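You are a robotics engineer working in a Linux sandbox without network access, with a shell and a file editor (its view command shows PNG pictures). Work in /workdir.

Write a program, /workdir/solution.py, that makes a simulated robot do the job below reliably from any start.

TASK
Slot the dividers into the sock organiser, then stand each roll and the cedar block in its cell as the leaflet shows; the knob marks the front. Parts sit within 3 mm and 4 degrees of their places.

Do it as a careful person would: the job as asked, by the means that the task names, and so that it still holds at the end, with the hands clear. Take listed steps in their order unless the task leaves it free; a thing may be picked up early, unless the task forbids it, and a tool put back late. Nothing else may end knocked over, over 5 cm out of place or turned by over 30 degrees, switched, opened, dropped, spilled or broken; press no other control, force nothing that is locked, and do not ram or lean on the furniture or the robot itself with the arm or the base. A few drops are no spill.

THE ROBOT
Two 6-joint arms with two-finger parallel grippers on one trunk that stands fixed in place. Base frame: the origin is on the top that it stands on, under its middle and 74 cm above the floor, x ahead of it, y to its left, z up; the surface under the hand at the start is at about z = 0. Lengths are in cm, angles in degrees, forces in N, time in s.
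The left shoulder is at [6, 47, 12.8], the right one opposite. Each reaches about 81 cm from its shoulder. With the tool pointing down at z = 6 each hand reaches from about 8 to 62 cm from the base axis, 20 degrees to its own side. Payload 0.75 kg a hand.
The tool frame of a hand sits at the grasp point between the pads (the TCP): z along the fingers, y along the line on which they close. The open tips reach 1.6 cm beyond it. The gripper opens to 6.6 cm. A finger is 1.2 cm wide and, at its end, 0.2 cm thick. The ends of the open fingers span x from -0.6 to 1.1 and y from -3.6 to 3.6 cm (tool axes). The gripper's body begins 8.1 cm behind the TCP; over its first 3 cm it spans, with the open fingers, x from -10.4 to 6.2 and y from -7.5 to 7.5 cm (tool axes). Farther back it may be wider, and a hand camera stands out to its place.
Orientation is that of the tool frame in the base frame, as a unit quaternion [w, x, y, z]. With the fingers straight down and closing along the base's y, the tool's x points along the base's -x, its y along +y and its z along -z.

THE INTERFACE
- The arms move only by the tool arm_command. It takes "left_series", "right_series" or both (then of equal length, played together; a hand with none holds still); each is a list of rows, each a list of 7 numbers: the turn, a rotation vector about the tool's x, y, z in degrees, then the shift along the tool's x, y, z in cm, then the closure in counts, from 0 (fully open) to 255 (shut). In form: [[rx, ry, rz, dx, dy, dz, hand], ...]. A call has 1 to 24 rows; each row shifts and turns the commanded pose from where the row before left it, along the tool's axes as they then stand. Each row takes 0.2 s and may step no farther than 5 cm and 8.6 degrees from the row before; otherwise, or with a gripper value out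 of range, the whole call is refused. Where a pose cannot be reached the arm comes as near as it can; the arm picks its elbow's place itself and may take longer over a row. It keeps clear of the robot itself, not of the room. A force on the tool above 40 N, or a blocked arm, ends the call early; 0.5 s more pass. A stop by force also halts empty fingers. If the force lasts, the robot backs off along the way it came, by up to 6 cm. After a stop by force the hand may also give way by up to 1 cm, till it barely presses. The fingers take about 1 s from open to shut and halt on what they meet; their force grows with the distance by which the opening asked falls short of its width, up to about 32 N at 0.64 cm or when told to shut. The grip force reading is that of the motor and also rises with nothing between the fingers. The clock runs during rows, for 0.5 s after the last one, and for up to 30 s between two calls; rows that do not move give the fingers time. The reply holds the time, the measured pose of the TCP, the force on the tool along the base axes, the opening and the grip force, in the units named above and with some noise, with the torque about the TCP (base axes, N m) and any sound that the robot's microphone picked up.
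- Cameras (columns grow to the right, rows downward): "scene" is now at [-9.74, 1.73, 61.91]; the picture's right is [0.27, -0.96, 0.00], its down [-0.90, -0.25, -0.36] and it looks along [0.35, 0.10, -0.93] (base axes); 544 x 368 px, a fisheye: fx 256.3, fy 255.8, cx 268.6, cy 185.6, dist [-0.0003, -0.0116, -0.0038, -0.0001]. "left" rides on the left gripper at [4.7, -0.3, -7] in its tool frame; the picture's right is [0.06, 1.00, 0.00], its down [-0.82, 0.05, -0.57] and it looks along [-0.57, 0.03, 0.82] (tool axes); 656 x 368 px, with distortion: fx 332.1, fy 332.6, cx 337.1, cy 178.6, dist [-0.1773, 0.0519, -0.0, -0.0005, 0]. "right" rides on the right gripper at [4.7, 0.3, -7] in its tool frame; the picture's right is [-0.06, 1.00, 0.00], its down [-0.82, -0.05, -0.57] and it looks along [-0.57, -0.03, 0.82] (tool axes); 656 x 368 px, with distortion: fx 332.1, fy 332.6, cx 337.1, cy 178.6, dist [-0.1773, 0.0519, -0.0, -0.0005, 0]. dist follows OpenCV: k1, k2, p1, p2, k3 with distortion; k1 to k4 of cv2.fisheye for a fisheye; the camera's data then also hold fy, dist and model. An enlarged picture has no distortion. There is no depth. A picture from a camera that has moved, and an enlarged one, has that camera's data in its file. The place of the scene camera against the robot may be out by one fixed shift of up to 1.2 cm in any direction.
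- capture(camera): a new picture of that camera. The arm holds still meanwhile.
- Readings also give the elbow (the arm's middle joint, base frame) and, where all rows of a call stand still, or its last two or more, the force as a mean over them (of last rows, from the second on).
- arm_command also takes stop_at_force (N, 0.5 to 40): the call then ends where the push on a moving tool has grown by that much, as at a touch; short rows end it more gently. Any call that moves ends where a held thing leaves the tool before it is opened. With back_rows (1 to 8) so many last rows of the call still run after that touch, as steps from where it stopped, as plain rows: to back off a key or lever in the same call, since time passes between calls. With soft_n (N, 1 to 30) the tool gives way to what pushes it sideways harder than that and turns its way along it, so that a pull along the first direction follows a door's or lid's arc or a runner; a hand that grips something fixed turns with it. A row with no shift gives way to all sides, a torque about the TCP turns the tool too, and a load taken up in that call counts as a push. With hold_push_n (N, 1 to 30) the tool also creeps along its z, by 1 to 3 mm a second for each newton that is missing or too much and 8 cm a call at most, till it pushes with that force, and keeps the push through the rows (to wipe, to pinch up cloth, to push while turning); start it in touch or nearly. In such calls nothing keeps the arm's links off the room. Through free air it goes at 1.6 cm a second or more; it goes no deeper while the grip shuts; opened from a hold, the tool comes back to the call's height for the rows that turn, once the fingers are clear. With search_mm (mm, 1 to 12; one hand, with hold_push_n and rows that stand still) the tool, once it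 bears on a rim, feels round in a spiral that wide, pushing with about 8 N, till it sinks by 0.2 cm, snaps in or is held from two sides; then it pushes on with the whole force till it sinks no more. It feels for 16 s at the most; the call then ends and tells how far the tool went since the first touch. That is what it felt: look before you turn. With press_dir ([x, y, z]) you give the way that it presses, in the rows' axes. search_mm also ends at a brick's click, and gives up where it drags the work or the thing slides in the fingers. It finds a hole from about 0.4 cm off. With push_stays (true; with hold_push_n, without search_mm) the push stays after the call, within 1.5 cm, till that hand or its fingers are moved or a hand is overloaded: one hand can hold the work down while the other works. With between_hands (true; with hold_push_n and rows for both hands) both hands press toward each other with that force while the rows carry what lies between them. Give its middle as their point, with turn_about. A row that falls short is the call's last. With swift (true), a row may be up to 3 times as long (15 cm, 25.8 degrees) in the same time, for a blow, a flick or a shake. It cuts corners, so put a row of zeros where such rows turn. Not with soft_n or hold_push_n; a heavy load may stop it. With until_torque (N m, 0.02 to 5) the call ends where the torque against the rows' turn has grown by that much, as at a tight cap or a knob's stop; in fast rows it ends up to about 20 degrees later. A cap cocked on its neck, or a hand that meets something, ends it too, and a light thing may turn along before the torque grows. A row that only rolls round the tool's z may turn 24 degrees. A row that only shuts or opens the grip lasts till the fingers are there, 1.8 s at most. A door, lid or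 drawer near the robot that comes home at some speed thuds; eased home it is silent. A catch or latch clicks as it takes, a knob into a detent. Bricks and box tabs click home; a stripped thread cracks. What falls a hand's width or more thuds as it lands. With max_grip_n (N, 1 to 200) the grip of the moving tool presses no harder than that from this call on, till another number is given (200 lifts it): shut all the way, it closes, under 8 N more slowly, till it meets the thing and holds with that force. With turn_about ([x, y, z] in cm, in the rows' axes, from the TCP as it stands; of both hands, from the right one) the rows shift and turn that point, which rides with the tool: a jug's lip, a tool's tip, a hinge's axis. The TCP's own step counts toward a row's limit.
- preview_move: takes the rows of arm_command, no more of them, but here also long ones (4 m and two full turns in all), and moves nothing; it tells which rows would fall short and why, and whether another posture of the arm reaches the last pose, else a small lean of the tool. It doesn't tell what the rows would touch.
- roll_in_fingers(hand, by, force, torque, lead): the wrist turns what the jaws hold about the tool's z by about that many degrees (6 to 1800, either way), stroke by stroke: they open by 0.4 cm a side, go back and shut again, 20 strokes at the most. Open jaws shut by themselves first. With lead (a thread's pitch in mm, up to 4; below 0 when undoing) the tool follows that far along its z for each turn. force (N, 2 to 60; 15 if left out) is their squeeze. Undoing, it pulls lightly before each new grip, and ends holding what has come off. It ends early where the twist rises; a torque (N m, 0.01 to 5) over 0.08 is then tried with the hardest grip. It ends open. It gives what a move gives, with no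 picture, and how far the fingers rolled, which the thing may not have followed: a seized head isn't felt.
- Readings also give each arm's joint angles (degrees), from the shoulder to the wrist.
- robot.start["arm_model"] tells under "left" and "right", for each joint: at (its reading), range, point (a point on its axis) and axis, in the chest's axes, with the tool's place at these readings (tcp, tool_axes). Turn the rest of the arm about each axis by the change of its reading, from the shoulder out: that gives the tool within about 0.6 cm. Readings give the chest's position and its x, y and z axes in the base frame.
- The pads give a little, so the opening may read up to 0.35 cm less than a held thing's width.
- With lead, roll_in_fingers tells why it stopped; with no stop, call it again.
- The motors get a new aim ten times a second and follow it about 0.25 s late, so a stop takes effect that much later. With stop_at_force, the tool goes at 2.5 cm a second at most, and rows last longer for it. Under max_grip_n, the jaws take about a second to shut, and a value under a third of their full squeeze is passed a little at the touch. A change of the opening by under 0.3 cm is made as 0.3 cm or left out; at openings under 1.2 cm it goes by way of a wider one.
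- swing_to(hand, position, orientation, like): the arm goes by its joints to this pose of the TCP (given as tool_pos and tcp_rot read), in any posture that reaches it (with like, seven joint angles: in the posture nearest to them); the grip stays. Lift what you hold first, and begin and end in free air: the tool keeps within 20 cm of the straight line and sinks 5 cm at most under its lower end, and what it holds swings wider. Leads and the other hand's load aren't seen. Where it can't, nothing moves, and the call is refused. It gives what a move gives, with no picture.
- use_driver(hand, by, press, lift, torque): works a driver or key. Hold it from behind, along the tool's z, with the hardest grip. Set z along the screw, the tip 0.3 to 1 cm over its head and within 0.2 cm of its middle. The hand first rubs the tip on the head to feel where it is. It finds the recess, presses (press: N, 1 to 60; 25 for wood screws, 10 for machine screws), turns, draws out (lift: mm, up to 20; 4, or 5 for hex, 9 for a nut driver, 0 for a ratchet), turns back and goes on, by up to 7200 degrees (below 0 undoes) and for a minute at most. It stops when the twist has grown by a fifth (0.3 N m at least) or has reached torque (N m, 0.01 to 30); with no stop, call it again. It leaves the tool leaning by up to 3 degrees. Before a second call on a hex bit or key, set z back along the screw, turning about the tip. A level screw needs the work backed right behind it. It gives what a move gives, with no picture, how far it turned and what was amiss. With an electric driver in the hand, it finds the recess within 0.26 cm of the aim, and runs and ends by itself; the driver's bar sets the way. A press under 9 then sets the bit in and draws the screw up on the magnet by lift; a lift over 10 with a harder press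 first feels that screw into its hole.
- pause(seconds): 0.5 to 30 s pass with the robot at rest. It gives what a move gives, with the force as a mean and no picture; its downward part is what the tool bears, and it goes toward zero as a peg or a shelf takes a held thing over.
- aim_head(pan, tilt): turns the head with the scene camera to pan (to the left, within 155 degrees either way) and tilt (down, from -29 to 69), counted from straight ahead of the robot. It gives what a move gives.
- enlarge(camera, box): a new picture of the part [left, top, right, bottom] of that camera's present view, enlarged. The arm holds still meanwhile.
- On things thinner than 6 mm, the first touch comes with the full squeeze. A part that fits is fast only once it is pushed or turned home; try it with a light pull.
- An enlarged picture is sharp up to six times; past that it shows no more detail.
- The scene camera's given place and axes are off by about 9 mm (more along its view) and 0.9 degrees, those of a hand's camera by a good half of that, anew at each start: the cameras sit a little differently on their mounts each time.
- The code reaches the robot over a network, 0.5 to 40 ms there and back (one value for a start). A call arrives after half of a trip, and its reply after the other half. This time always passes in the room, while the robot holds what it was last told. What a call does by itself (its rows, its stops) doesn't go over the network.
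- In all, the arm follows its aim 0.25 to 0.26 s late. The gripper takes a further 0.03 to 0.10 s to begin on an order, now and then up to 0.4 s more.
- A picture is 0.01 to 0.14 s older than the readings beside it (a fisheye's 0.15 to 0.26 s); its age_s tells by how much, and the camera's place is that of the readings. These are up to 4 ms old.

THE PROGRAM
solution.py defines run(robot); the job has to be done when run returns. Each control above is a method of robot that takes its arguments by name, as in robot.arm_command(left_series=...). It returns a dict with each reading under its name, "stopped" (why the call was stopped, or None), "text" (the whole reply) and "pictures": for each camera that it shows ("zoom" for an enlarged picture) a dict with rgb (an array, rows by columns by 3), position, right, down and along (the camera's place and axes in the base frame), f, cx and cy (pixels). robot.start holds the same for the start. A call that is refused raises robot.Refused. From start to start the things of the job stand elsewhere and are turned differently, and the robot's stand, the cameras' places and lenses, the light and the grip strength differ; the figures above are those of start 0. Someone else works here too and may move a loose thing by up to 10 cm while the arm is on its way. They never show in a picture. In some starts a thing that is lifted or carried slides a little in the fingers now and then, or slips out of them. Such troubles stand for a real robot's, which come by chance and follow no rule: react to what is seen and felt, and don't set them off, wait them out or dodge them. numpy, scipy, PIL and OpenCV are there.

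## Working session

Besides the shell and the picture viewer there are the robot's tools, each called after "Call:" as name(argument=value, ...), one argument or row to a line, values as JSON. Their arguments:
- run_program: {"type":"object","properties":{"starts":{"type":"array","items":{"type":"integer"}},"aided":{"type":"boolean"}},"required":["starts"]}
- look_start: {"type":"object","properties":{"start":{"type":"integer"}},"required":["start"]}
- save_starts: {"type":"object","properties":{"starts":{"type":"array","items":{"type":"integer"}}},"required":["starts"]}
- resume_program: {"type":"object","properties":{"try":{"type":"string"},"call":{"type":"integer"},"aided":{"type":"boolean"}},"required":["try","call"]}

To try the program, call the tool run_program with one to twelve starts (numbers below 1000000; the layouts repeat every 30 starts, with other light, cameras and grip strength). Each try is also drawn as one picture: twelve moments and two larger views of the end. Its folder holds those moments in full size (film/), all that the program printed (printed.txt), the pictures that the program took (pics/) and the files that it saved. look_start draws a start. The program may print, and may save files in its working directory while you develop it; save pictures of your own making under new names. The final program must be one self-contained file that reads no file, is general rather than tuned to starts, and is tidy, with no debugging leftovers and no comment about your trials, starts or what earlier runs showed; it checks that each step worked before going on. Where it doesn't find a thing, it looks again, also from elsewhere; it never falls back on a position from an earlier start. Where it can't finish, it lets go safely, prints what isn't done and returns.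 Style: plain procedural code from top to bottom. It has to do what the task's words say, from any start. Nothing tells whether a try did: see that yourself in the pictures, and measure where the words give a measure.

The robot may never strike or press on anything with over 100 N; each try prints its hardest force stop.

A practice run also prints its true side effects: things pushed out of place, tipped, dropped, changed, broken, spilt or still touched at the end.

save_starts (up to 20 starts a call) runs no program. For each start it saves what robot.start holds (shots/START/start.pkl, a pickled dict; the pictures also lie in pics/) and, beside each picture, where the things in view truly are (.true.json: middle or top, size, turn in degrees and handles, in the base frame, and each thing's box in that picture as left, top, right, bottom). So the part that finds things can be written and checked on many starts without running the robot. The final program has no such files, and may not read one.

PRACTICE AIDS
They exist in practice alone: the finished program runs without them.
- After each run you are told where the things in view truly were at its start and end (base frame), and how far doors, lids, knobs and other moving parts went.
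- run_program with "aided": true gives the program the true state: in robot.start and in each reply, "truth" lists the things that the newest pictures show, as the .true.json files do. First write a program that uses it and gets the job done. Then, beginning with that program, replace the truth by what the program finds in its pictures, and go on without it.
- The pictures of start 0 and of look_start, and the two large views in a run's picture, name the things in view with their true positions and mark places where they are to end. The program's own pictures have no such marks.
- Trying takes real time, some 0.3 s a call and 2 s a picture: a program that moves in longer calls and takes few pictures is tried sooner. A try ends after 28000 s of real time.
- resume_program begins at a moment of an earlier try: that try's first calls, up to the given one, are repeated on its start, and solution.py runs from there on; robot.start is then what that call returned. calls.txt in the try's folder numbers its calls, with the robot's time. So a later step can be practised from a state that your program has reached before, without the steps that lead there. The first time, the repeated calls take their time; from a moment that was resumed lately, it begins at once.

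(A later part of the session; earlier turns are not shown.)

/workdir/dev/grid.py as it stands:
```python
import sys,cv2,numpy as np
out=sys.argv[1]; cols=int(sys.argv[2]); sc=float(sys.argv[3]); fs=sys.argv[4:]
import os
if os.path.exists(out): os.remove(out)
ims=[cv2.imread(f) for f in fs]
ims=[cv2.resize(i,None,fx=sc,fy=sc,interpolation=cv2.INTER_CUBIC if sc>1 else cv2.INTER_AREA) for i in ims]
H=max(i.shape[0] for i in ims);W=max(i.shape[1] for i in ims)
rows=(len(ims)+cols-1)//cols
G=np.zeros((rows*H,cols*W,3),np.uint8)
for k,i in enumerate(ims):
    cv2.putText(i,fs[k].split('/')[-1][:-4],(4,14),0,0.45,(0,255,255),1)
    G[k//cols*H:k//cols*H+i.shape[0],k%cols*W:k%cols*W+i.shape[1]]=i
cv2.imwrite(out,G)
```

```bash
cd /workdir && cat src/50_look.py src/55_leaflet.py
```

```text
# ---------------------------------------------------------------- looking

def scenery_of(state):
    return [state['left'], state['right'], *(thing for thing in state['things'] if 'pose' in thing)]


def take_picture(state, name, points=None):
    """A camera's picture, or an enlarged one of the part that shows some points, with its camera attached."""
    robot = state['robot']
    camera = state['eye'] if name == 'scene' else state[name]['camera']
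    if points is None:
        view = dict(robot.capture(camera=name)['pictures'][name])
    else:
        lens = robot.start['pictures'][name]
        spots, size = project(lens, camera['pose'], points), np.array(lens['rgb'].shape[1::-1])
        middle = np.clip((spots.min(axis=0) + spots.max(axis=0)) / 2, 20, size - 20)
        half = np.maximum(np.ptp(spots, axis=0) / 2 + 4, size[0] / 12)
        box = np.clip([middle - half, middle + half], 0, size).ravel().round()
        view = dict(robot.enlarge(camera=name, box=box.astype(int).tolist())['pictures']['zoom'])
    if name == 'scene':
        camera['pose'] = camera['correction'] @ camera_pose(view)
    view['camera'] = camera
    return view


def corners_of(things):
    return np.vstack([apply(thing['pose'], thing['shape']['corners']) for thing in things])


def standing_spread(shift, angle):
    """The freedom of a thing that stays on its support."""
    return spread_of(shift, angle)[:, [0, 1, 5]]


def observe(state, views, things, free, guesses=80):
    """Fit things to views and learn from it where the hands truly are; tells whether the first thing and most others show."""
    arms = [arm for arm in (state[hand] for hand in HANDS)
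            if any(rides_on(body, arm) for body in things + [view['camera'] for view in views])]
    before = [true_pose(arm, arm['angles']) for arm in arms]
    roots = [np.linalg.cholesky(rates @ arm['doubt'] @ rates.T) for arm, (_, rates) in zip(arms, before)]
    scenery = scenery_of(state)
    poses = [body['pose'] for body in scenery]
    centre_on_spiral(views, things[0], scenery)
    left = fit(views, things, scenery, list(zip(arms, roots)) + free, guesses)
    support = np.average([thing['support'] for thing in things], weights=[thing['seen'] + 1 for thing in things])
    shown = support > 0.45 and things[0]['support'] > SEEN
    for arm, (pose, rates), root, part in zip(arms, before, roots, (slice(0, 6), slice(6, 12))) if shown else []:
        gain = arm['doubt'] @ rates.T @ np.linalg.inv(root @ root.T)
        arm['error'] = arm['error'] + gain @ offset(arm['pose'], pose)
        arm['doubt'] = arm['doubt'] - gain @ root @ (np.eye(6) - left[part, part]) @ root.T @ gain.T
        if arm['held']:
            arm['held']['grip'] = inverse(arm['pose']) @ arm['held']['pose']
    for body, pose in [] if shown else zip(scenery, poses):
        body['pose'] = pose
    for arm in arms:
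        set_angles(arm, arm['angles'])
    return shown


def shows_spiral(view, thing, scenery):
    if thing['kind'] not in ROLLS or thing['kind'] == 'cedar':
        return False
    eye = view['camera']['pose'][:3, 3]
    points = apply(thing['pose'], spiral_outline(thing['shape'], 0, apply(inverse(thing['pose']), eye), view['f'])[:, 0])
    covered = hidden(eye, points, [other for other in scenery if other is not thing])
    return (in_picture(view, project(view, view['camera']['pose'], points)) & ~covered).sum() > 70


def centre_on_spiral(views, thing, scenery):
    """Shift a roll across its axis to where the spiral on its top shows best, and note how the spiral is turned."""
    for view in [view for view in views if shows_spiral(view, thing, scenery)][:1]:
        x, y = np.mgrid[-3.2:3.21:0.04, -3.2:3.21:0.04]
        top = apply(thing['pose'], np.dstack([x, y, 0 * x + thing['shape']['height'] / 2 - SPIRAL_DEPTH]))
        light = np.log(colours_at(view, project(view, view['camera']['pose'], top)).mean(axis=2) + 20)
        lines = np.minimum(cv2.morphologyEx(light, cv2.MORPH_BLACKHAT, np.ones((7, 7))), 0.12)
        radius = np.hypot(x, y)
        wave = np.exp(1j * (2 * np.pi * radius / SPIRAL_PITCH - np.arctan2(y, x))) * (radius < SPIRAL_RADIUS)
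        match = fftconvolve(lines - lines.mean(), wave[::-1, ::-1], 'same').ravel()
        best = np.argmax(np.abs(match) * (radius.ravel() < 1.3))
        thing['pose'] = thing['pose'] @ frame((x.flat[best], y.flat[best], 0))
        thing.setdefault('phase', np.angle(match[best]))


def slopes_of(view, blur):
    """The picture's colour gradients, relative to its local brightness."""
    if ('slopes', blur) not in view:
        smooth = cv2.GaussianBlur(view['rgb'].astype(np.float32), (0, 0), blur)
        slopes = np.stack(np.gradient(smooth, axis=(1, 0)), axis=2)
        view['slopes', blur] = slopes * (2.5 * blur / (smooth.mean(axis=2) + 30))[..., None, None]
    return view['slopes', blur]


def colour_code(rgb, grey):
    logs = np.log((rgb + 2) / (grey + 2))
    return np.stack([logs.mean(axis=-1), logs[..., 0] - logs[..., 1], logs[..., 2] - logs[..., 1]], axis=-1)


def likeness(code, colour):
    return np.exp(-0.5 * (((code - colour) / (0.4, 0.12, 0.15)) ** 2).sum(axis=-1))


def pixels_at(view, image, points):
    """An image's values where points fall in a view, and which of them lie in it."""
    spots = project(view, view['camera']['pose'], points)
    inside = in_picture(view, spots)
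    spots = (spots * inside[..., None]).round().astype(int)
    return image[spots[..., 1], spots[..., 0]], inside


def search(view, shape, poses, reach, step, grey=None):
    """Slide a shape over the table round each pose; gives the best poses, by outline and colour, with their scores."""
    camera = view['camera']['pose']
    grid = np.mgrid[-reach[0]:reach[0]:step, -reach[1]:reach[1]:step, 0:1].reshape(3, -1).T
    scale = view['f'] / np.linalg.norm(poses[0][:3, 3] - camera[:3, 3])
    slopes = slopes_of(view, max(0.8, round(0.6 * step * scale) / 2))
    if grey is not None:
        fitting = likeness(colour_code(cv2.blur(view['rgb'].astype(np.float32), (3, 3)), grey), shape['colour'])
    found = []
    for pose in poses:
        shifts, weights = grid, np.ones(len(grid))
        if grey is not None:
            values, inside = pixels_at(view, fitting, apply(pose, shape['probes']) + grid[:, None])
            weights = np.minimum(2 * (values * inside).mean(axis=1), 1)
            shifts, weights = grid[weights > 0.5], weights[weights > 0.5]
        if len(shifts) == 0:
            continue
        trial = {'shape': shape, 'pose': pose}
        rows = outline(trial, view)
        if 'edges' in shape:
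            rows = rows[~hidden(camera[:3, 3], rows[:, 0] + 0.08 * rows[:, 2], [trial])]
        points, along, inward, tints = rows[::1 + len(rows) // 120].transpose(1, 0, 2)
        middle = project(view, camera, points)
        normals = unit(project(view, camera, points + 0.01 * along) - middle)[:, ::-1] * (1, -1)
        normals *= np.sign(((project(view, camera, points + 0.01 * inward) - middle) * normals).sum(axis=1))[:, None]
        values, inside = pixels_at(view, slopes, points + shifts[:, None])
        contrast = np.einsum('snij,ni,nj->sn', values, normals, tints)
        scores = (np.tanh(np.maximum(contrast, 0) / 0.1) * inside).mean(axis=1) * weights
        for _ in range(25):
            best = np.argmax(scores)
            found.append((scores[best], frame(shifts[best]) @ pose))
            scores[np.linalg.norm(shifts - shifts[best], axis=1) < 2] = 0
    return sorted(found, key=lambda candidate: -candidate[0])


def depth_in(points, thing):
    """How deep each point lies in a thing; below zero outside it."""
    local = apply(inverse(thing['pose']), points)
    return -np.min([(local @ planes[:, :3].T + planes[:, 3]).max(axis=1) for planes in thing['shape']['solids']], axis=0)


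def table_view(state, middle, reach):
    """The scene camera's enlarged picture of a patch of the table."""
    return take_picture(state, 'scene', box_corners((*np.subtract(middle, reach), 0), (*np.add(middle, reach), 8)))


def set_pose(state, body, pose):
    """Put a body at a pose, with all that rides on it."""
    for thing in state['things']:
        if thing is not body and rides_on(thing, body):
            thing['pose'] = pose @ inverse(body['pose']) @ thing['pose']
    body['pose'] = pose


def learn_grey(state, view):
    """Take the organiser's bare floor as a camera's measure for colours."""
    floor = apply(state['organiser']['pose'], [[x, y, FLOOR] for x in range(-4, 7, 2) for y in range(-8, 9, 2)])
    colours, inside = pixels_at(view, view['rgb'], floor)
    inside &= ~hidden(view['camera']['pose'][:3, 3], floor + (0, 0, 0.1), scenery_of(state))
    view['camera']['grey'] = np.median(colours[inside], axis=0)


def find_organiser(state):
    """Find the organiser and, the first time, the error of the scene camera by it."""
    organiser, eye = state['organiser'], state['eye']
    known, first = [organiser['pose']] if 'grey' in eye else [], 'grey' not in eye
    view = take_picture(state, 'scene')
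    turned = [level(35, 0, 0, yaw) for yaw in range(-32, 33, 4)]
    for pose in known + [pose for _, pose in search(view, organiser['shape'], turned, (20, 25), 1.0)[:3]]:
        set_pose(state, organiser, pose)
        view = take_picture(state, 'scene', corners_of([organiser]))
        free = [(organiser, standing_spread(2, 4))] + [(eye, spread_of((0.6, 0.6, 1.2), 0.6, eye['pose'][:3, :3]))] * first
        fit([view], [organiser], scenery_of(state), free)
        if organiser['support'] > 0.55:
            if first:
                eye['correction'] = eye['pose'] @ inverse(camera_pose(view))
                state['backdrop'] = organiser['pose'] @ level(INSIDE[0] + WALL + 1.5, 0, 0)
                learn_grey(state, view)
            return True
    return False


def colour_match(state, views, thing):
    """How well the colours agree with a thing where the views show it."""
    others, matches = [other for other in scenery_of(state) if other is not thing], []
    probes = apply(thing['pose'], thing['shape']['probes'])
    for view in views:
        colours, inside = pixels_at(view, cv2.blur(view['rgb'].astype(np.float32), (5, 5)), probes)
        inside &= ~hidden(view['camera']['pose'][:3, 3], probes, others, 0.1)
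        matches += list(likeness(colour_code(colours[inside], view['camera']['grey']), thing['shape']['colour']))
    return np.mean(matches or [0])


def rate(state, views, thing):
    """Fit a standing thing to some views and tell how well it shows there, by its outline and a roll also by its colour."""
    centre_on_spiral(views, thing, scenery_of(state))
    fit(views, [thing], scenery_of(state), [(thing, standing_spread(0.3, 0.7))], 40)
    if thing['kind'] in ROLLS:
        return 1.2 * thing['support'] * min(1, 3 * colour_match(state, views, thing))
    return 0.85 * thing['support']


def resting_poses(thing, middle):
    """The ways in which a thing can stand on the table."""
    yaws = [0] if thing['kind'] in ROLLS else range(0, 180, 3)
    return [level(*middle, 0.4 + thing['shape']['height'] / 2, yaw) for yaw in yaws]


def is_inside(state, pose):
    return (np.abs(apply(inverse(state['organiser']['pose']), pose[:3, 3])[:2]) < INSIDE).all()


def settled(state, thing, pose):
    """A pose, lifted onto the organiser's floor if it lies within its walls."""
    return raised(pose, FLOOR + thing['shape']['height'] / 2 - pose[2, 3]) if is_inside(state, pose) else pose


def is_free(state, thing, pose):
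    """Whether a thing can be at a pose: in front of the backdrop, and not in another thing, though dividers may cross."""
    gaps = clearance(state, apply(pose, thing['shape']['probes']), thing)
    return (gaps < 0.5).sum() <= (0 if thing['kind'] in ROLLS else 2)


def likely_poses(state, views, lost):
    """Where lost things of a kind may stand: where views of the table suggest it, where they were last seen, or in slots."""
    thing, found, poses = lost[0], [], []
    for view, (middle, reach) in ((view, view['patch']) for view in views if 'patch' in view):
        found += search(view, thing['shape'], resting_poses(thing, middle), reach, 0.35, view['camera']['grey'])
    for _, pose in sorted(found, key=lambda candidate: -candidate[0])[:600]:
        pose = settled(state, thing, pose)
        if len(poses) < 4 + 3 * len(lost) and all(apart(pose, other) > 1.5 for other in poses) and is_free(state, thing, pose):
            poses.append(pose)
    poses += [state['organiser']['pose'] @ place for place in slots_of(thing['kind'])]
    return poses + [other['last'] for other in lost if 'last' in other]


def find_things(state, views):
    """Look for the things without a pose; a pose at which a closer look has found nothing counts for less."""
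    for kind in dict.fromkeys(thing['kind'] for thing in state['things'] if 'pose' not in thing):
        lost = [thing for thing in state['things'] if thing['kind'] == kind and 'pose' not in thing]
        trials = [{'kind': kind, 'shape': lost[0]['shape'], 'pose': pose} for pose in likely_poses(state, views, lost)]
        for trial in trials:
            rating = rate(state, views, trial)
            trial['rating'] = rating * 0.7 ** sum(apart(trial['pose'], pose) < 1.5 for pose in state['mirages'])
        for trial in sorted(trials, key=lambda trial: -trial['rating']):
            if lost and trial['rating'] > SEEN and is_free(state, trial, trial['pose']):
                lost.sort(key=lambda thing: apart(thing.get('last', trial['pose']), trial['pose']))
                lost.pop(0).update(trial)


def forget(thing):
    thing['last'] = thing['pose']
    for trait in ('pose', 'phase', 'carrier', 'placed'):
        thing.pop(trait, None)


def hand_view(state, patch):
    """A picture of a patch of the table from high over it, by the nearer hand."""
    arm = state['left' if patch[0][1] > 0 else 'right']
    travel(state, arm, in_reach(arm, frame((patch[0][0] - 8, patch[0][1], 30), tool_turn(0, -15))))
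    view = take_picture(state, arm['name'])
    view.update(camera={trait: arm['camera'][trait] for trait in ('pose', 'grey')}, patch=patch)
    park(state, arm)
    return view


def survey(state):
    """With the arms out of the way, find again whatever is no longer where it was; tells whether the organiser was found."""
    for hand in HANDS:
        park(state, state[hand])
    if not find_organiser(state):
        return False
    views = [take_picture(state, 'scene', corners_of([state['organiser']]))]
    views += [{**table_view(state, *patch), 'patch': patch} for patch in PATCHES]
    for thing in [thing for thing in state['things'][1:] if 'pose' in thing]:
        before = thing['pose']
        if rate(state, views, thing) < (SEEN if thing.get('placed') else 0.5):
            forget(thing)
        elif thing.get('placed') and thing['kind'] not in ROLLS:
            thing['pose'] = before @ frame((0, apply(inverse(before), thing['pose'][:3, 3])[1], 0))
    find_things(state, views)
    return True


# ---------------------------------------------------------------- the leaflet

def dark_panels(rgb):
    """Dark four-cornered drawings on light paper, each straightened to 40 pixels a cell with a margin of one cell."""
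    grey = rgb.mean(axis=2)
    paper = cv2.morphologyEx(cv2.blur(grey, (3, 3)), cv2.MORPH_CLOSE, np.ones((121, 121), np.uint8))
    for share in (0.72, 0.64, 0.8):
        mask = binary_fill_holes(binary_opening(grey < share * paper, np.ones((3, 3))))
        mask = binary_opening(mask, np.ones((9, 9))).astype(np.uint8)
        for contour in cv2.findContours(mask, cv2.RETR_EXTERNAL, cv2.CHAIN_APPROX_SIMPLE)[0]:
            hull = cv2.convexHull(contour)
            corners = cv2.approxPolyDP(hull, 0.03 * cv2.arcLength(hull, True), True)[:, 0].astype(np.float32)
            if len(corners) == 4 and cv2.contourArea(contour) > max(2000, 0.8 * cv2.contourArea(hull)):
                corners = np.roll(corners, -np.argmin(corners.sum(axis=1)), axis=0)
                flatten = cv2.getPerspectiveTransform(corners, np.float32([(40, 40), (200, 40), (200, 160), (40, 160)]))
                yield cv2.warpPerspective(rgb, flatten, (240, 200), borderMode=cv2.BORDER_REPLICATE)


def read_panel(panel):
    """Match the cells of a drawing from above, its knob at the bottom, to the things; gives the misfit and their cells."""
    strip = panel[169:178].mean(axis=(0, 2))
    if strip[114:126].mean() > 0.87 * min(strip[70:105].mean(), strip[135:170].mean()):
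        return np.inf, []
    paper = np.median(panel[169:178, 50:190], axis=(0, 1))
    cells = [(row, column) for column in range(4) for row in range(3)]
    patches = [panel[53 + 40 * row:67 + 40 * row, 53 + 40 * column:67 + 40 * column] for row, column in cells]
    codes = np.array([[*colour_code(patch.mean(axis=(0, 1)), paper), np.log(patch.mean(axis=2) + 2).std()] for patch in patches])
    kinds = CONTENTS + (None,) * (len(cells) - len(CONTENTS))
    drawn = np.array([ROLLS[kind]['drawn'] if kind else EMPTY_CELL for kind in kinds])
    misfit = (((drawn[:, None] - codes) / (0.2, 0.12, 0.15, 0.08)) ** 2).sum(axis=2)
    order = linear_sum_assignment(misfit)[1]
    return misfit[range(len(kinds)), order].max(), [cells[i] for i in order[:len(CONTENTS)]]


def read_leaflet(view):
    """The cell of each roll, as x and y in the organiser, or None if the view doesn't show them."""
    panels = list(dark_panels(view['rgb'].astype(np.float32)))
    misfit, cells = min((read_panel(side) for panel in panels for side in (panel, panel[::-1, ::-1])), default=(np.inf, []))
    return [((1 - row) * 2 * INSIDE[0] / 3, (1.5 - column) * INSIDE[1] / 2) for row, column in cells] if misfit < 12 else None
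```

```bash
cd /workdir && cat src/60_plan.py src/90_run.py
```

```text
# ---------------------------------------------------------------- planning

def hand_points(width):
    """Points on the fingers, the gripper's body and its camera."""
    share = np.linspace(0, 0.5, 4)[:, None, None, None]
    parts = [(share * part[:, None] + (1 - share) * part).reshape(-1, 3) for part in (FINGER, KNUCKLE)]
    finger = np.vstack(parts) + (0, width / 2, 0)
    body = np.mgrid[-10.4:6.2:9j, -7.5:7.5:7j, -8.1:-8.1:1j].reshape(3, -1).T
    return np.vstack([finger, finger * (1, -1, 1), body, CAMERA_BODY])


def clearance(state, points, apart_from):
    """How far each point keeps from the table, the things on it and what stands behind the organiser."""
    behind = apply(inverse(state['backdrop']), points)
    gaps = np.minimum(points[:, 2], 0.3 * behind[:, 2] - behind[:, 0])
    for thing in state['things']:
        if 'pose' in thing and thing is not apart_from:
            corners = corners_of([thing])
            near = ((points > corners.min(axis=0) - 2) & (points < corners.max(axis=0) + 2)).all(axis=1)
            if near.any():
                gaps[near] = np.minimum(gaps[near], -depth_in(points[near], thing))
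    return gaps


def grips_of(thing):
    """Tool poses in a thing's frame, each with its cost, the cheapest first."""
    if thing['kind'] in ROLLS:
        spots, tilts = [(0, 0, thing['shape']['height'] / 2 - 1.75)], range(-45, 46, 5)
    else:
        alongs = (-10, -3.5, 3.5, 10) if thing['kind'] == 'long' else (-6, -0.8, 0, 0.8, 6)
        spots, tilts = [(along, 0, 0.3) for along in alongs], range(-25, 26, 5)
    grips = [((tilt / (12 if thing['kind'] in ROLLS else 9)) ** 2 + (spot[0] / 4) ** 2, frame(spot, tool_turn(0, tilt)) @ frame(-TIP))
             for spot in spots for tilt in tilts]
    return sorted(grips, key=lambda grip: grip[0])


def postures(state, arm, thing, pose, grip, width):
    """The ways to have a grip on a thing at a pose: cost, the pose with the thing turned alike, and the wrist's roll."""
    load, points, found = apply(inverse(grip), thing['shape']['corners']), hand_points(width), []
    for yaw in range(0, 360, 15 if thing['kind'] in ROLLS else 180):
        turned = pose @ level(0, 0, 0, yaw)
        tool = turned @ grip
        high = solve_joints(arm, lifted(tool, load, CLEAR + 1)) if tool[2, 2] < -0.6 and abs(tool[2, 1]) < 0.2 else None
        low = solve_joints(arm, tool) if can_hold(arm, high) else None
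        gap = clearance(state, apply(tool, points), thing).min() if can_hold(arm, low) else 0
        if gap > 0.1:
            found.append(((low[5] / 70) ** 2 + (25 / high[2]) ** 4 + 0.4 / min(gap, 1.5), turned, low[5]))
    return found


def plan_transfer(state, thing, start, goal):
    """The cheapest way for one arm to take a thing from one pose to another."""
    best, shape = {'cost': np.inf}, thing['shape']
    for cost, grip in grips_of(thing):
        for arm in (state[hand] for hand in HANDS if cost + 1 < best['cost']):
            ends = postures(state, arm, thing, goal, grip, shape['release'])
            for first, begin, roll in postures(state, arm, thing, start, grip, shape['approach']) if ends else []:
                for second, end, later in ends:
                    total = cost + first + second + ((later - roll) / 120) ** 2
                    if total < best['cost'] and (thing['kind'] in ROLLS or abs(later - roll) < 150):
                        best = {'cost': total, 'arm': arm, 'grip': grip, 'start': begin, 'goal': end}
    return best


def stopovers(state, thing):
    """Free places where one arm can leave a thing for the other."""
    if thing['kind'] in ROLLS:
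        places = [level(-INSIDE[0] - 9, y, thing['shape']['height'] / 2) for y in (-6, 0, 6)]
    else:
        places = [level(0, y, ASTRIDE) for y in (-3.5, -1.5, 1.5, 3.5) if thing['kind'] == 'short']
    taken = [other['pose'] for other in state['things'] if 'pose' in other and other['kind'] in (*ROLLS, thing['kind'])]
    places = [state['organiser']['pose'] @ place for place in places]
    return [place for place in places if all(apart(place, pose) > 6.5 for pose in taken)]


def slots_of(kind):
    height = FLOOR + BOARD_HEIGHT / 2
    return {'long': [level(x, 0, height, 90) for x in LONG_SLOTS[::-1]],
            'short': [level(0, y, height) for y in SHORT_SLOTS]}.get(kind, [])


def plan_step(state, thing):
    """The next transfer that brings a thing to its place, directly or by way of a stopover."""
    goal = state['organiser']['pose'] @ thing['place']
    best = plan_transfer(state, thing, thing['pose'], goal)
    for place in stopovers(state, thing) if best['cost'] > RELAY_COST + 3 else []:
        second = plan_transfer(state, thing, place, goal)
        first = plan_transfer(state, thing, thing['pose'], place) if second['cost'] < best['cost'] else second
        if first['cost'] + second['cost'] + RELAY_COST < best['cost']:
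            best = {**first, 'cost': first['cost'] + second['cost'] + RELAY_COST}
    return best if 'arm' in best else None


# ---------------------------------------------------------------- the job

def is_placed(state, thing, tolerance):
    """Whether a thing is in its place; a divider's slots fix it sideways better than the cameras can tell."""
    miss = miss_of(state, thing, thing['place'])
    if thing['kind'] in ROLLS:
        return np.linalg.norm(miss[:3]) < tolerance and lean_of(thing['pose']) < 3
    return np.hypot(*miss[:2]) < 0.8 and miss[2] < 0.2 and lean_of(thing['pose']) < 1.5


def transfer(state, thing):
    """Bring a thing one step nearer to its place; tells what went wrong, if anything did."""
    step = plan_step(state, thing)
    if step is None:
        return UNREACHABLE
    arm, place = step['arm'], inverse(state['organiser']['pose']) @ step['goal']
    park(state, state[OTHER[arm['name']]])
    thing['pose'] = step['start']
    trouble = pick(state, arm, thing, step['grip']) or put(state, arm, thing, place, step['grip'])
    state['watcher'] = None
    if arm['held']:
        put_back(state, arm, thing)
    if not trouble and is_placed(state, thing, 0.2):
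        thing.update(placed=True, carrier=state['organiser'])
        if thing['kind'] not in ROLLS:
            thing['pose'] = state['organiser']['pose'] @ place
    return trouble


def find_cells(state):
    """Read the leaflet with the scene camera or, failing that, with the right hand's."""
    cells = read_leaflet(table_view(state, apply(state['backdrop'], (7, -14, 0))[:2], (8, 24)))
    arm = state['right']
    for y in (-20, -8, -28, 4):
        if cells is None:
            travel(state, arm, in_reach(arm, state['backdrop'] @ frame((-16, y, 17), tool_turn(0, 25))))
            cells = read_leaflet(take_picture(state, 'right'))
    return cells


def finish(state, thing):
    """Work on a thing till it is in its place; tells what stands in the way, if it can't be done."""
    for _ in range(8):
        if 'pose' not in thing:
            find_things(state, [hand_view(state, patch) for patch in PATCHES])
        if 'pose' not in thing:
            return 'it was not found'
        trouble = transfer(state, thing)
        if thing.get('placed') or trouble == UNREACHABLE:
            return trouble
        if trouble and not survey(state):
            return 'the organiser was lost from sight'
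    return trouble or 'it did not come to rest in its place'


def unplaced(things):
    return [thing for thing in things if not thing.get('placed')]


def run(robot):
    organiser = {'kind': 'organiser', 'shape': organiser_shape()}
    dividers = [{'kind': 'long', 'shape': divider_shape(27.8, SHORT_SLOTS, 1), 'place': place} for place in slots_of('long')]
    dividers += [{'kind': 'short', 'shape': divider_shape(19.8, LONG_SLOTS, -1), 'place': place} for place in slots_of('short')]
    rolls = [{'kind': kind, 'shape': roll_shape(kind)} for kind in CONTENTS]
    state = {'robot': robot, 'eye': {'correction': np.eye(4)}, 'organiser': organiser, 'things': [organiser, *dividers, *rolls],
             'mirages': [], **{hand: make_arm(robot.start, hand) for hand in HANDS}}

    for pan, tilt in HEAD_POSES:
        take_readings(state, robot.aim_head(pan=pan, tilt=tilt))
        if survey(state):
            break
    else:
        print('Nothing is done: the organiser was not found.')
        return
    for hand in HANDS[::-1]:
        calibrate(state, state[hand])
    cells = find_cells(state)
    for roll, cell in zip(rolls, cells or []):
        roll['place'] = level(*cell, FLOOR + roll['shape']['height'] / 2)

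    for _ in range(6):
        for thing in unplaced(dividers) or unplaced(rolls):
            thing['trouble'] = finish(state, thing) if 'place' in thing else 'the leaflet could not be read'
            if not thing.get('placed') and thing['kind'] not in ROLLS:
                break
        survey(state)
        for thing in dividers + rolls:
            thing['placed'] = 'pose' in thing and 'place' in thing and is_placed(state, thing, 0.22)
        if not unplaced(dividers + rolls):
            print('Done: all dividers and rolls are in their places.')
            return
    for thing in unplaced(dividers + rolls):
        print(f"Not done: a {thing['kind']} piece, because {thing.get('trouble') or 'it is not in its place'}.")
```

```bash
cd /workdir && cat src/70_act.py; cat dev/hooks.py; cat dev/lib.py
```

```text
# ---------------------------------------------------------------- picking and placing

def calibrate(state, arm):
    """Learn how the hand's camera sits by the fingers, and the arm's errors from two views of the organiser."""
    organiser, camera, side, views = state['organiser'], arm['camera'], np.sign(arm['points'][0, 1]), []
    for x, y, yaw in ((-5, 9, -40), (2, 12, -100)):
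        travel(state, arm, organiser['pose'] @ frame((x, y * side, 20), tool_turn(yaw * side, 5)))
        take_readings(state, state['robot'].pause(seconds=0.5))
        views.append({**take_picture(state, arm['name']), 'angles': arm['angles']})
    camera['pose'] = arm['pose'] @ inverse(forward(arm, arm['angles'])[0]) @ camera_pose(views[-1])
    fit(views, [arm], [], [(camera, spread_of((0.45, 0.45, 1), 0.3, camera['pose'][:3, :3]))], 300)
    arm['mount'] = inverse(arm['pose']) @ camera['pose']
    for view in views:
        set_angles(arm, view['angles'])
        observe(state, [view], [organiser], [], 300)
    learn_grey(state, views[-1])
    park(state, arm)


def grip_spread(arm, doubt, swing):
    """The freedom of a held thing: it slides along the pads and swings about the fingertips, a roll less than a divider."""
    angles = np.array([1.5 * doubt, swing, 0.5 * doubt]) * (0.25 if arm['held']['kind'] in ROLLS else 1)
    spread = spread_of(np.array([0.3, 0.08, 0.3]) * doubt, angles, arm['pose'][:3, :3])
    lever = arm['held']['pose'][:3, 3] - apply(arm['pose'], TIP)
    spread[:3, 3:] = np.radians(np.cross(spread[3:, 3:].T, lever)).T
    return spread


def look(state, arm, thing, spread):
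    """Measure a thing and what stands round it with the hand's camera and a second one; tells whether they were there."""
    around = [other for other in state['things'] if other is not thing and 'pose' in other
              and apart(other['pose'], thing['pose']) < (24 if other is state['organiser'] else 13)]
    free = [(thing, spread)] + [(other, standing_spread(0.15, 0.3)) for other in around if not other.get('carrier')]
    second = state.get('watcher') or 'scene'
    shown = corners_of([thing] + around) if second == 'scene' else apply(thing['pose'], thing['shape']['corners'] * 1.4)
    return observe(state, [take_picture(state, arm['name']), take_picture(state, second, shown)], [thing] + around, free)


def holds(arm, thing):
    return abs(arm['width'] + 0.13 - thing['shape']['width']) < 0.1 + 0.1 * thing['shape']['width']


def check_grip(state, arm, doubt, swing):
    """Measure how the held thing lies in the fingers; tells whether it is still there."""
    thing = arm['held']
    return holds(arm, thing) and any(look(state, arm, thing, grip_spread(arm, doubt * wider, swing * wider)) for wider in (1, 3))


def let_go(state, arm, width):
    """Open the fingers and draw them up."""
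    set_opening(state, arm, width)
    if arm['held']:
        arm['held']['carrier'], arm['held'] = None, None
    lift(state, arm, 4)


def is_astride(state, thing, pose):
    """Whether a thing, at that pose, is a short divider half way down on the long ones."""
    return thing['kind'] == 'short' and is_inside(state, pose) and ASTRIDE - 1.2 < pose[2, 3] < ON_RIMS - 0.4


def pick(state, arm, thing, grip):
    """Take a thing up; tells what went wrong, if anything did."""
    set_opening(state, arm, thing['shape']['approach'])
    if travel(state, arm, raised(thing['pose'] @ grip, 3.6)):
        return 'the hand could not get to it'
    thing.update(carrier=None, placed=False)
    thing.pop('phase', None)
    if not look(state, arm, thing, standing_spread(0.5, 1)):
        state['mirages'].append(thing['pose'])
        forget(thing)
        return 'it was not where it had been'
    lower(state, arm, thing['pose'] @ grip, 0.9, 0.15)
    set_opening(state, arm, 0)
    if not holds(arm, thing):
        let_go(state, arm, thing['shape']['approach'])
        return 'the fingers missed it'
    held = inverse(arm['pose']) @ thing['pose']
    held[1, 3] -= apply(held @ grip, TIP)[1]
    thing.update(carrier=arm, grip=held, origin=thing['pose'])
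    arm['held'] = thing
    lift(state, arm, 1.3 if is_astride(state, thing, thing['origin']) else 4)
    return None if holds(arm, thing) else 'it slipped out of the fingers'


def tool_for(state, thing, place, height):
    """The tool pose that has the held thing at some height over a place in the organiser's frame."""
    return raised(state['organiser']['pose'] @ place, height) @ inverse(thing['grip'])


def miss_of(state, thing, place):
    return offset(inverse(state['organiser']['pose']) @ thing['pose'], place)


def post_watcher(state, arm, place):
    """A short divider shows edge-on to its own hand and to the scene camera, so the other hand looks from the side."""
    other = state[OTHER[arm['name']]]
    side = np.sign(other['points'][0, 1])
    pose = state['organiser']['pose'] @ frame((0, place[1, 3] + 21 * side, 21), tool_turn(-90 * side, 45))
    set_opening(state, other, OPENING)
    state['watcher'] = None if travel(state, other, pose) else other['name']


def straighten(state, arm, thing, gate, grip):
    """Rest a divider that has swung in the fingers on the rims beside a gate, which turns it level again."""
    level_grip = inverse(frame(apply(inverse(thing['grip']), TIP), grip[:3, :3]) @ frame(-TIP))
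    dip = (inverse(level_grip) @ thing['grip'])[2, 0]
    shift = -np.sign(dip) * 0.7 if thing['kind'] == 'long' else np.sign(gate[0, 0]) * 0.9
    thing['grip'], rest = level_grip, gate @ level(shift, 0, 0)
    move(state, arm, [in_reach(arm, tool_for(state, thing, rest, height + 14 * abs(dip))) for height in (1.5, 0.6)], 1.5)
    lower(state, arm, tool_for(state, thing, rest, 0), 0.6)
    lift(state, arm, 2)
    check_grip(state, arm, 1, 3)


def enter(state, arm, thing, place, grip, height):
    """Lower a held divider past a height at which it meets slots, trying anew while it catches on them."""
    gate = frame((-0.04 * (thing['kind'] == 'short'), 0, height - place[2, 3])) @ place
    for _ in range(12):
        lower(state, arm, tool_for(state, thing, gate, -0.9), 0.35)
        if not check_grip(state, arm, 0.4, 3):
            return False
        if corners_of([thing])[:, 2].max() < height + BOARD_HEIGHT / 2 - 0.38:
            return True
        lift(state, arm, 2.2 - miss_of(state, thing, gate)[2])
        if height == ON_RIMS and np.linalg.norm(offset(inverse(thing['grip']), grip)[3:]) > 6:
            straighten(state, arm, thing, gate, grip)
        move(state, arm, [in_reach(arm, tool_for(state, thing, gate, above)) for above in (2.3, 1.5)], 1.5)
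        if not check_grip(state, arm, 0.4, 1.5):
            return False
    return False


def bring(state, arm, thing, place):
    """Carry the held thing over a place, which may have moved with the organiser; tells whether it is seen there."""
    above = frame((0.8 * (thing['kind'] == 'short'), 0, FLOOR + thing['shape']['height'] / 2 - place[2, 3])) @ place
    for _ in range(2):
        if travel(state, arm, tool_for(state, thing, above, 7)) or not holds(arm, thing):
            return False
        if thing['kind'] == 'short':
            post_watcher(state, arm, place)
        if check_grip(state, arm, 1, 3):
            return True
        park(state, state[OTHER[arm['name']]])
        find_organiser(state)
    return False


def slide(state, arm, thing, place):
    """Shift a short divider along the long ones to a place; drawing it off them could drag them out of their slots."""
    post_watcher(state, arm, place)
    end = tool_for(state, thing, place, ASTRIDE + 1.5 - place[2, 3])
    return not move(state, arm, way_between(arm, arm['pose'], end)[1:], 0.8) and check_grip(state, arm, 1, 3)


def put(state, arm, thing, place, grip):
    """Set the held thing down at a place in the organiser's frame; tells what went wrong, if anything did."""
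    if not (slide if is_astride(state, thing, thing['origin']) else bring)(state, arm, thing, place):
        return 'it did not get over its place'
    if thing['kind'] in ROLLS:
        lower(state, arm, tool_for(state, thing, place, 1.2), 1.0)
        if not check_grip(state, arm, 0.5, 2):
            return 'it was lost from sight on the way down'
        lower(state, arm, tool_for(state, thing, place, 0.1), 0.4, 0.11)
    else:
        heights = [height for height in GATES[thing['kind']] if place[2, 3] < height - 0.5 < thing['pose'][2, 3]]
        if not all(enter(state, arm, thing, place, grip, height) for height in heights):
            return 'it did not go into its slots'
        lower(state, arm, tool_for(state, thing, place, -0.1), 0.6)
    let_go(state, arm, thing['shape']['release'])
    thing['pose'] = state['organiser']['pose'] @ place
    if not look(state, arm, thing, spread_of((0.2, 0.2, 0.05 if thing['kind'] in ROLLS else 0.3), 0.5)):
        return 'it was not where it had been put'
    return None


def put_back(state, arm, thing):
    """Leave a thing where it was taken from, or astride where it is, if it is still in the fingers."""
    kept, rest = holds(arm, thing), thing['origin']
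    if kept and is_astride(state, thing, thing['pose']):
        rest = raised(thing['pose'], ASTRIDE - thing['pose'][2, 3])
    elif kept:
        travel(state, arm, raised(rest, 3) @ inverse(thing['grip']))
    if kept:
        lower(state, arm, rest @ inverse(thing['grip']), 0.4, 0.15)
    let_go(state, arm, thing['shape']['release'])
    thing['pose'] = rest
    if not kept:
        forget(thing)


_fit=fit; _n=[0]; DBG={'save':True}
def overlay(view,things,scenery,scale=1.0):
    im=cv2.resize(np.ascontiguousarray(view['rgb'][:,:,::-1]),None,fx=scale,fy=scale,interpolation=cv2.INTER_CUBIC)
    for k,t in enumerate(things):
        r=visible_edges(view,t,scenery)
        for a in project(view,view['camera']['pose'],r[:,0]):
            cv2.circle(im,tuple((((a+.5)*scale-.5)*8).astype(int).tolist()),5,[(0,0,255),(0,255,0),(255,255,0),(255,0,255),(0,255,255)][k%5],-1,cv2.LINE_AA,3)
    return im
def now(): return len(DBG['state']['robot'].log)
def fit(views,things,scenery,free,guesses=120):
    old=[b['pose'].copy() for b,_ in free]
    c=_fit(views,things,scenery,free,guesses); _n[0]+=1
    if len(views)<3:
        print(f'  fit@{now()}',' '.join(f"{t.get('kind',t.get('name'))[:3]}:{t['seen']}/{t['support']:.2f}" for t in things),'|',' '.join(f"{b.get('name',b.get('kind','cam'))[:3]}{offset(b['pose'],o)}" for (b,_),o in list(zip(free,old))[:3]))
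        for i,v in enumerate(views): cv2.imwrite(f'fit{now():04d}_{i}.jpg',overlay(v,things,scenery),[1,88])
    return c
def truth_of(state,thing):
    """truth of thing relative to the organiser, from the newest reply"""
    if 'pose' not in thing: return 'no pose'
    mine=inverse(state['organiser']['pose'])@thing['pose']; s=f"{thing['kind']} est {mine[:3,3]} lean {lean_of(mine):.1f}"
    T=next((r['truth'] for _,_,r in state['robot'].log[::-1] if r.get('truth')),None)
    if T is None: return s
    o=next(t for _,_,r in state['robot'].log[::-1] for t in r.get('truth',[]) if t['name']=='sock organiser')
    O=level(*o['centre'][:2],0,o['yaw']+90)@level(1.2,0,0)
    t=min(T,key=lambda t:np.linalg.norm(apply(inverse(O),t['centre'])-mine[:3,3])+(t['name']=='sock organiser')*9)
    return s+f" err {mine[:3,3]-apply(inverse(O),t['centre'])} tilt {t['tilt']}"
def wrap(name,after=None,before=None):
    f=globals()[name]
    def g(*a,**k):
        b=before(*a) if before else None
        r=f(*a,**k)
        if after: after(r,b,*a)
        return r
    globals()[name]=g
def _snap(state,arm,thing,spread):
    pickle.dump(({k:v for k,v in state.items() if k!='robot'},arm,thing,spread),open(f'look{now():04d}.pkl','wb'))
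    return thing['grip'] if thing.get('carrier') is arm else None
wrap('take_readings',None,lambda state,r:DBG.update(state=state))
wrap('look',lambda r,b,state,arm,thing,sp:print('look' if r else 'LOOKFAIL',now(),truth_of(state,thing),f"sup {thing['support']:.2f}",'' if b is None else f"slid {offset(thing['grip'],b)[[0,2,4]]}"),_snap)
wrap('plan_step',lambda r,b,state,thing:print('=====',now(),thing['kind'],describe(r) if r else None))
wrap('transfer',lambda r,b,state,thing:print('RESULT',now(),r,thing.get('placed'),truth_of(state,thing)))
wrap('lower',lambda r,b,state,arm,pose,*a:print('  lowered',now(),offset(arm['pose'],pose),arm['force']))
wrap('rate',lambda r,b,state,views,thing:print('  rate',truth_of(state,thing),round(float(r),2)))
wrap('survey',lambda r,b,state:print('SURVEY',now(),r,'lost',[t['kind'] for t in state['things'] if 'pose' not in t]))
for _name in ('straighten','put_back','hand_view'): wrap(_name,None,lambda *a,_name=_name:print(_name.upper(),now()))
import glob,pickle,time,sys,os
for _f in sorted(glob.glob('/workdir/src/*.py')): exec(compile(open(_f).read(),_f,'exec'))
np.set_printoptions(precision=2,suppress=True,linewidth=220)
def overlay(view,things,scenery,scale=1.5,crop=None):
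    im=cv2.resize(np.ascontiguousarray(view['rgb'][:,:,::-1]),None,fx=scale,fy=scale,interpolation=cv2.INTER_CUBIC)
    for k,t in enumerate(things):
        r=visible_edges(view,t,scenery)
        for a in project(view,view['camera']['pose'],r[:,0]):
            cv2.circle(im,tuple((((a+.5)*scale-.5)*8).astype(int).tolist()),8,[(0,0,255),(0,255,0),(255,255,0),(255,0,255),(0,255,255)][k%5],-1,cv2.LINE_AA,3)
    return im
def montage(ims,cols,out='/workdir/view/a.png'):
    H=max(i.shape[0] for i in ims);W=max(i.shape[1] for i in ims); rows=(len(ims)+cols-1)//cols
    G=np.zeros((rows*H,cols*W,3),np.uint8)
    for k,i in enumerate(ims): G[k//cols*H:k//cols*H+i.shape[0],k%cols*W:k%cols*W+i.shape[1]]=i
    cv2.imwrite(out,G)
def read_pose(r,h):
    w,x,y,z=r[h+'_tcp_rot']; return frame(r[h+'_tool_pos'],Rotation.from_quat([x,y,z,w]).as_matrix())
if os.path.exists('/workdir/view/a.png'): os.remove('/workdir/view/a.png')
def load_log(d):
    log=pickle.load(open(d+'/log.pkl','rb'))
    files=[f for f in sorted(glob.glob(d+'/pics/*.png'),key=lambda f:int(os.path.basename(f).split('_')[0])) if not os.path.basename(f).startswith('000')]
    calls=[i for i,(n,k,r) in enumerate(log) if n in('capture','enlarge')]
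    assert len(files)==len(calls),(len(files),len(calls))
    return log,dict(zip(calls,files))
def load_view(log,files,i):
    v=dict(list(log[i][2]['pictures'].values())[0]); v['rgb']=cv2.imread(files[i])[:,:,::-1].copy(); return v
class Fake:
    def __init__(s,d,at=0):
        s.all,s.files=load_log(d); s.start=s.all[0][2]; s.at=at; s.log=s.all[:1]
    def __getattr__(s,n):
        def f(**k):
            s.at+=1
            while s.all[s.at][0]!=n: s.at+=1
            r=dict(s.all[s.at][2]); s.log=s.all[:s.at+1]
            if s.at in s.files: r['pictures']={list(r['pictures'])[0]:load_view(s.all,s.files,s.at)}
            return r
        return f
def fresh(robot):
    organiser = {'kind': 'organiser', 'shape': organiser_shape()}
    dividers = [{'kind': 'long', 'shape': divider_shape(27.8, SHORT_SLOTS, 1), 'place': place} for place in slots_of('long')]
    dividers += [{'kind': 'short', 'shape': divider_shape(19.8, LONG_SLOTS, -1), 'place': place} for place in slots_of('short')]
    rolls = [{'kind': kind, 'shape': roll_shape(kind)} for kind in CONTENTS]
    return {'robot': robot, 'eye': {'correction': np.eye(4)}, 'organiser': organiser, 'things': [organiser, *dividers, *rolls],
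             **{hand: make_arm(robot.start, hand) for hand in HANDS}}
def load_look(d,i,log,files):
    st,arm,thing,spread=pickle.load(open(f'{d}/look{i:04d}.pkl','rb'))
    class R:
        start=log[0][2]
        def capture(s,camera): return {'pictures':{camera:load_view(log,files,i)}}
        def enlarge(s,camera,box): return {'pictures':{'zoom':load_view(log,files,i+1)}}
    st['robot']=R(); return st,arm,thing,spread
def true_err(log,i,st,thing):
    mine=inverse(st['organiser']['pose'])@thing['pose']
    T=log[i+1][2]['truth']+log[i][2]['truth']
    o=next(t for _,_,r in log[:i+2][::-1] for t in r.get('truth',[]) if t['name']=='sock organiser')
    O=level(*o['centre'][:2],0,o['yaw']+90)@level(1.2,0,0)
    t=min(T,key=lambda t:np.linalg.norm(apply(inverse(O),t['centre'])-mine[:3,3])+(t['name']=='sock organiser')*9)
    return mine[:3,3]-apply(inverse(O),t['centre']),t['tilt'],o['yaw']
```

```bash
cd /workdir && ls runs/025_start26/pics | head -40; ls shots | wc -l; head -30 runs/025_start26/out.txt | cut -c1-200
```

```text
000_left.json
000_left.png
000_right.json
000_right.png
000_scene.json
000_scene.png
006_scene.json
006_scene.png
007_zoom.json
007_zoom.png
008_zoom.json
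008_zoom.png
009_zoom.json
009_zoom.png
010_zoom.json
010_zoom.png
011_zoom.json
011_zoom.png
015_right.json
015_right.png
019_right.json
019_right.png
025_left.json
025_left.png
029_left.json
029_left.png
032_zoom.json
032_zoom.png
034_right.json
034_right.png
037_right.json
037_right.png
039_right.json
039_right.png
043_right.json
043_right.png
050_left.json
050_left.png
051_zoom.json
051_zoom.png
30
  fit@7 org:740/0.82 | org[-1.28  0.76  0.    0.    0.    0.03] cam[-0.17 -0.07  0.74  0.47  1.23 -0.05]
  rate long est [ 1.25 33.04  2.9 ] lean 0.0 err [-0.05  0.04  0.  ] tilt 0 0.65
  rate long est [ 5.21 33.02  2.9 ] lean 0.0 err [-0.09  0.02  0.  ] tilt 0 0.56
  rate long est [ 1.25 30.43  2.9 ] lean 0.0 err [-0.05 -2.57  0.  ] tilt 0 0.41
  rate long est [ 1.25 34.97  2.9 ] lean 0.0 err [-0.05  1.97  0.  ] tilt 0 0.47
  rate long est [ 1.25 25.87  2.9 ] lean 0.0 err [-0.05 -7.13  0.  ] tilt 0 0.39
  rate long est [-6.71 28.9   2.9 ] lean 0.0 err [-0.01 -4.1  -0.  ] tilt 0 0.4
  rate long est [-2.73 28.89  2.9 ] lean 0.0 err [-0.03 -4.11  0.  ] tilt 0 0.38
  rate long est [-6.71 37.02  2.9 ] lean 0.0 err [-0.01  4.02  0.  ] tilt 0 0.44
  rate long est [-6.71 33.9   2.9 ] lean 0.0 err [-0.01  0.9   0.  ] tilt 0 0.38
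  rate long est [ 1.25 28.31  2.9 ] lean 0.0 err [-0.05 -4.69  0.  ] tilt 0 0.41
  rate long est [3.61 0.   3.28] lean 0.0 err [ 4.81  0.   -1.12] tilt 0 0.02
  rate long est [-3.01 -0.    3.28] lean 0.0 err [-1.81 -0.   -1.12] tilt 0 0.02
  rate short est [-2.73 32.92  2.9 ] lean 0.0 err [-0.03 -0.08  0.  ] tilt 0 0.7
  rate short est [-6.71 32.94  2.9 ] lean 0.0 err [-0.01 -0.06  0.  ] tilt 0 0.7
  rate short est [-10.69  32.97   2.9 ] lean 0.0 err [ 0.01 -0.03  0.  ] tilt 0 0.71
  rate short est [-6.71 30.73  2.9 ] lean 0.0 err [-0.01 -2.27  0.  ] tilt 0 0.52
  rate short est [-2.73 30.66  2.9 ] lean 0.0 err [-0.03 -2.34  0.  ] tilt 0 0.49
  rate short est [-2.73 34.98  2.9 ] lean 0.0 err [-0.03  1.98  0.  ] tilt 0 0.5
  rate short est [-6.71 35.11  2.9 ] lean 0.0 err [-0.01  2.11  0.  ] tilt 0 0.5
  rate short est [-10.69  35.04   2.9 ] lean 0.0 err [0.01 2.04 0.  ] tilt 0 0.5
  rate short est [-10.7  30.1   2.9] lean 0.0 err [ 0.  -2.9  0. ] tilt 0 0.51
  rate short est [-2.73 28.77  2.9 ] lean 0.0 err [-0.03 -4.23 -0.  ] tilt 0 0.41
  rate short est [-6.71 28.76  2.9 ] lean 0.0 err [-0.01 -4.24  0.  ] tilt 0 0.43
  rate short est [-6.71 37.11  2.9 ] lean 0.0 err [-0.01  4.11  0.  ] tilt 0 0.46
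  rate short est [-2.73 37.05  2.9 ] lean 0.0 err [-0.03  4.05  0.  ] tilt 0 0.46
  rate short est [-0.   -7.    3.28] lean 0.0 err [ 2.2  15.8  -0.92] tilt 0 0.0
  rate short est [-0.   -0.    3.28] lean 0.0 err [ 1.2  -0.   -1.12] tilt 0 0.0
  rate short est [-0.    7.    3.28] lean 0.0 err [ 1.2   7.   -1.12] tilt 0 0.0
  rate white est [ -2.18 -39.16   4.  ] lean 0.0 err [0.02 0.04 0.  ] tilt 0 0.96
```

```bash
cd /workdir && P=runs/025_start26/pics; python dev/grid.py view/a.png 2 1.0 $P/032_zoom.png $P/034_right.png $P/037_right.png $P/039_right.png $P/043_right.png $P/006_scene.png
```

```text
(no output)
```

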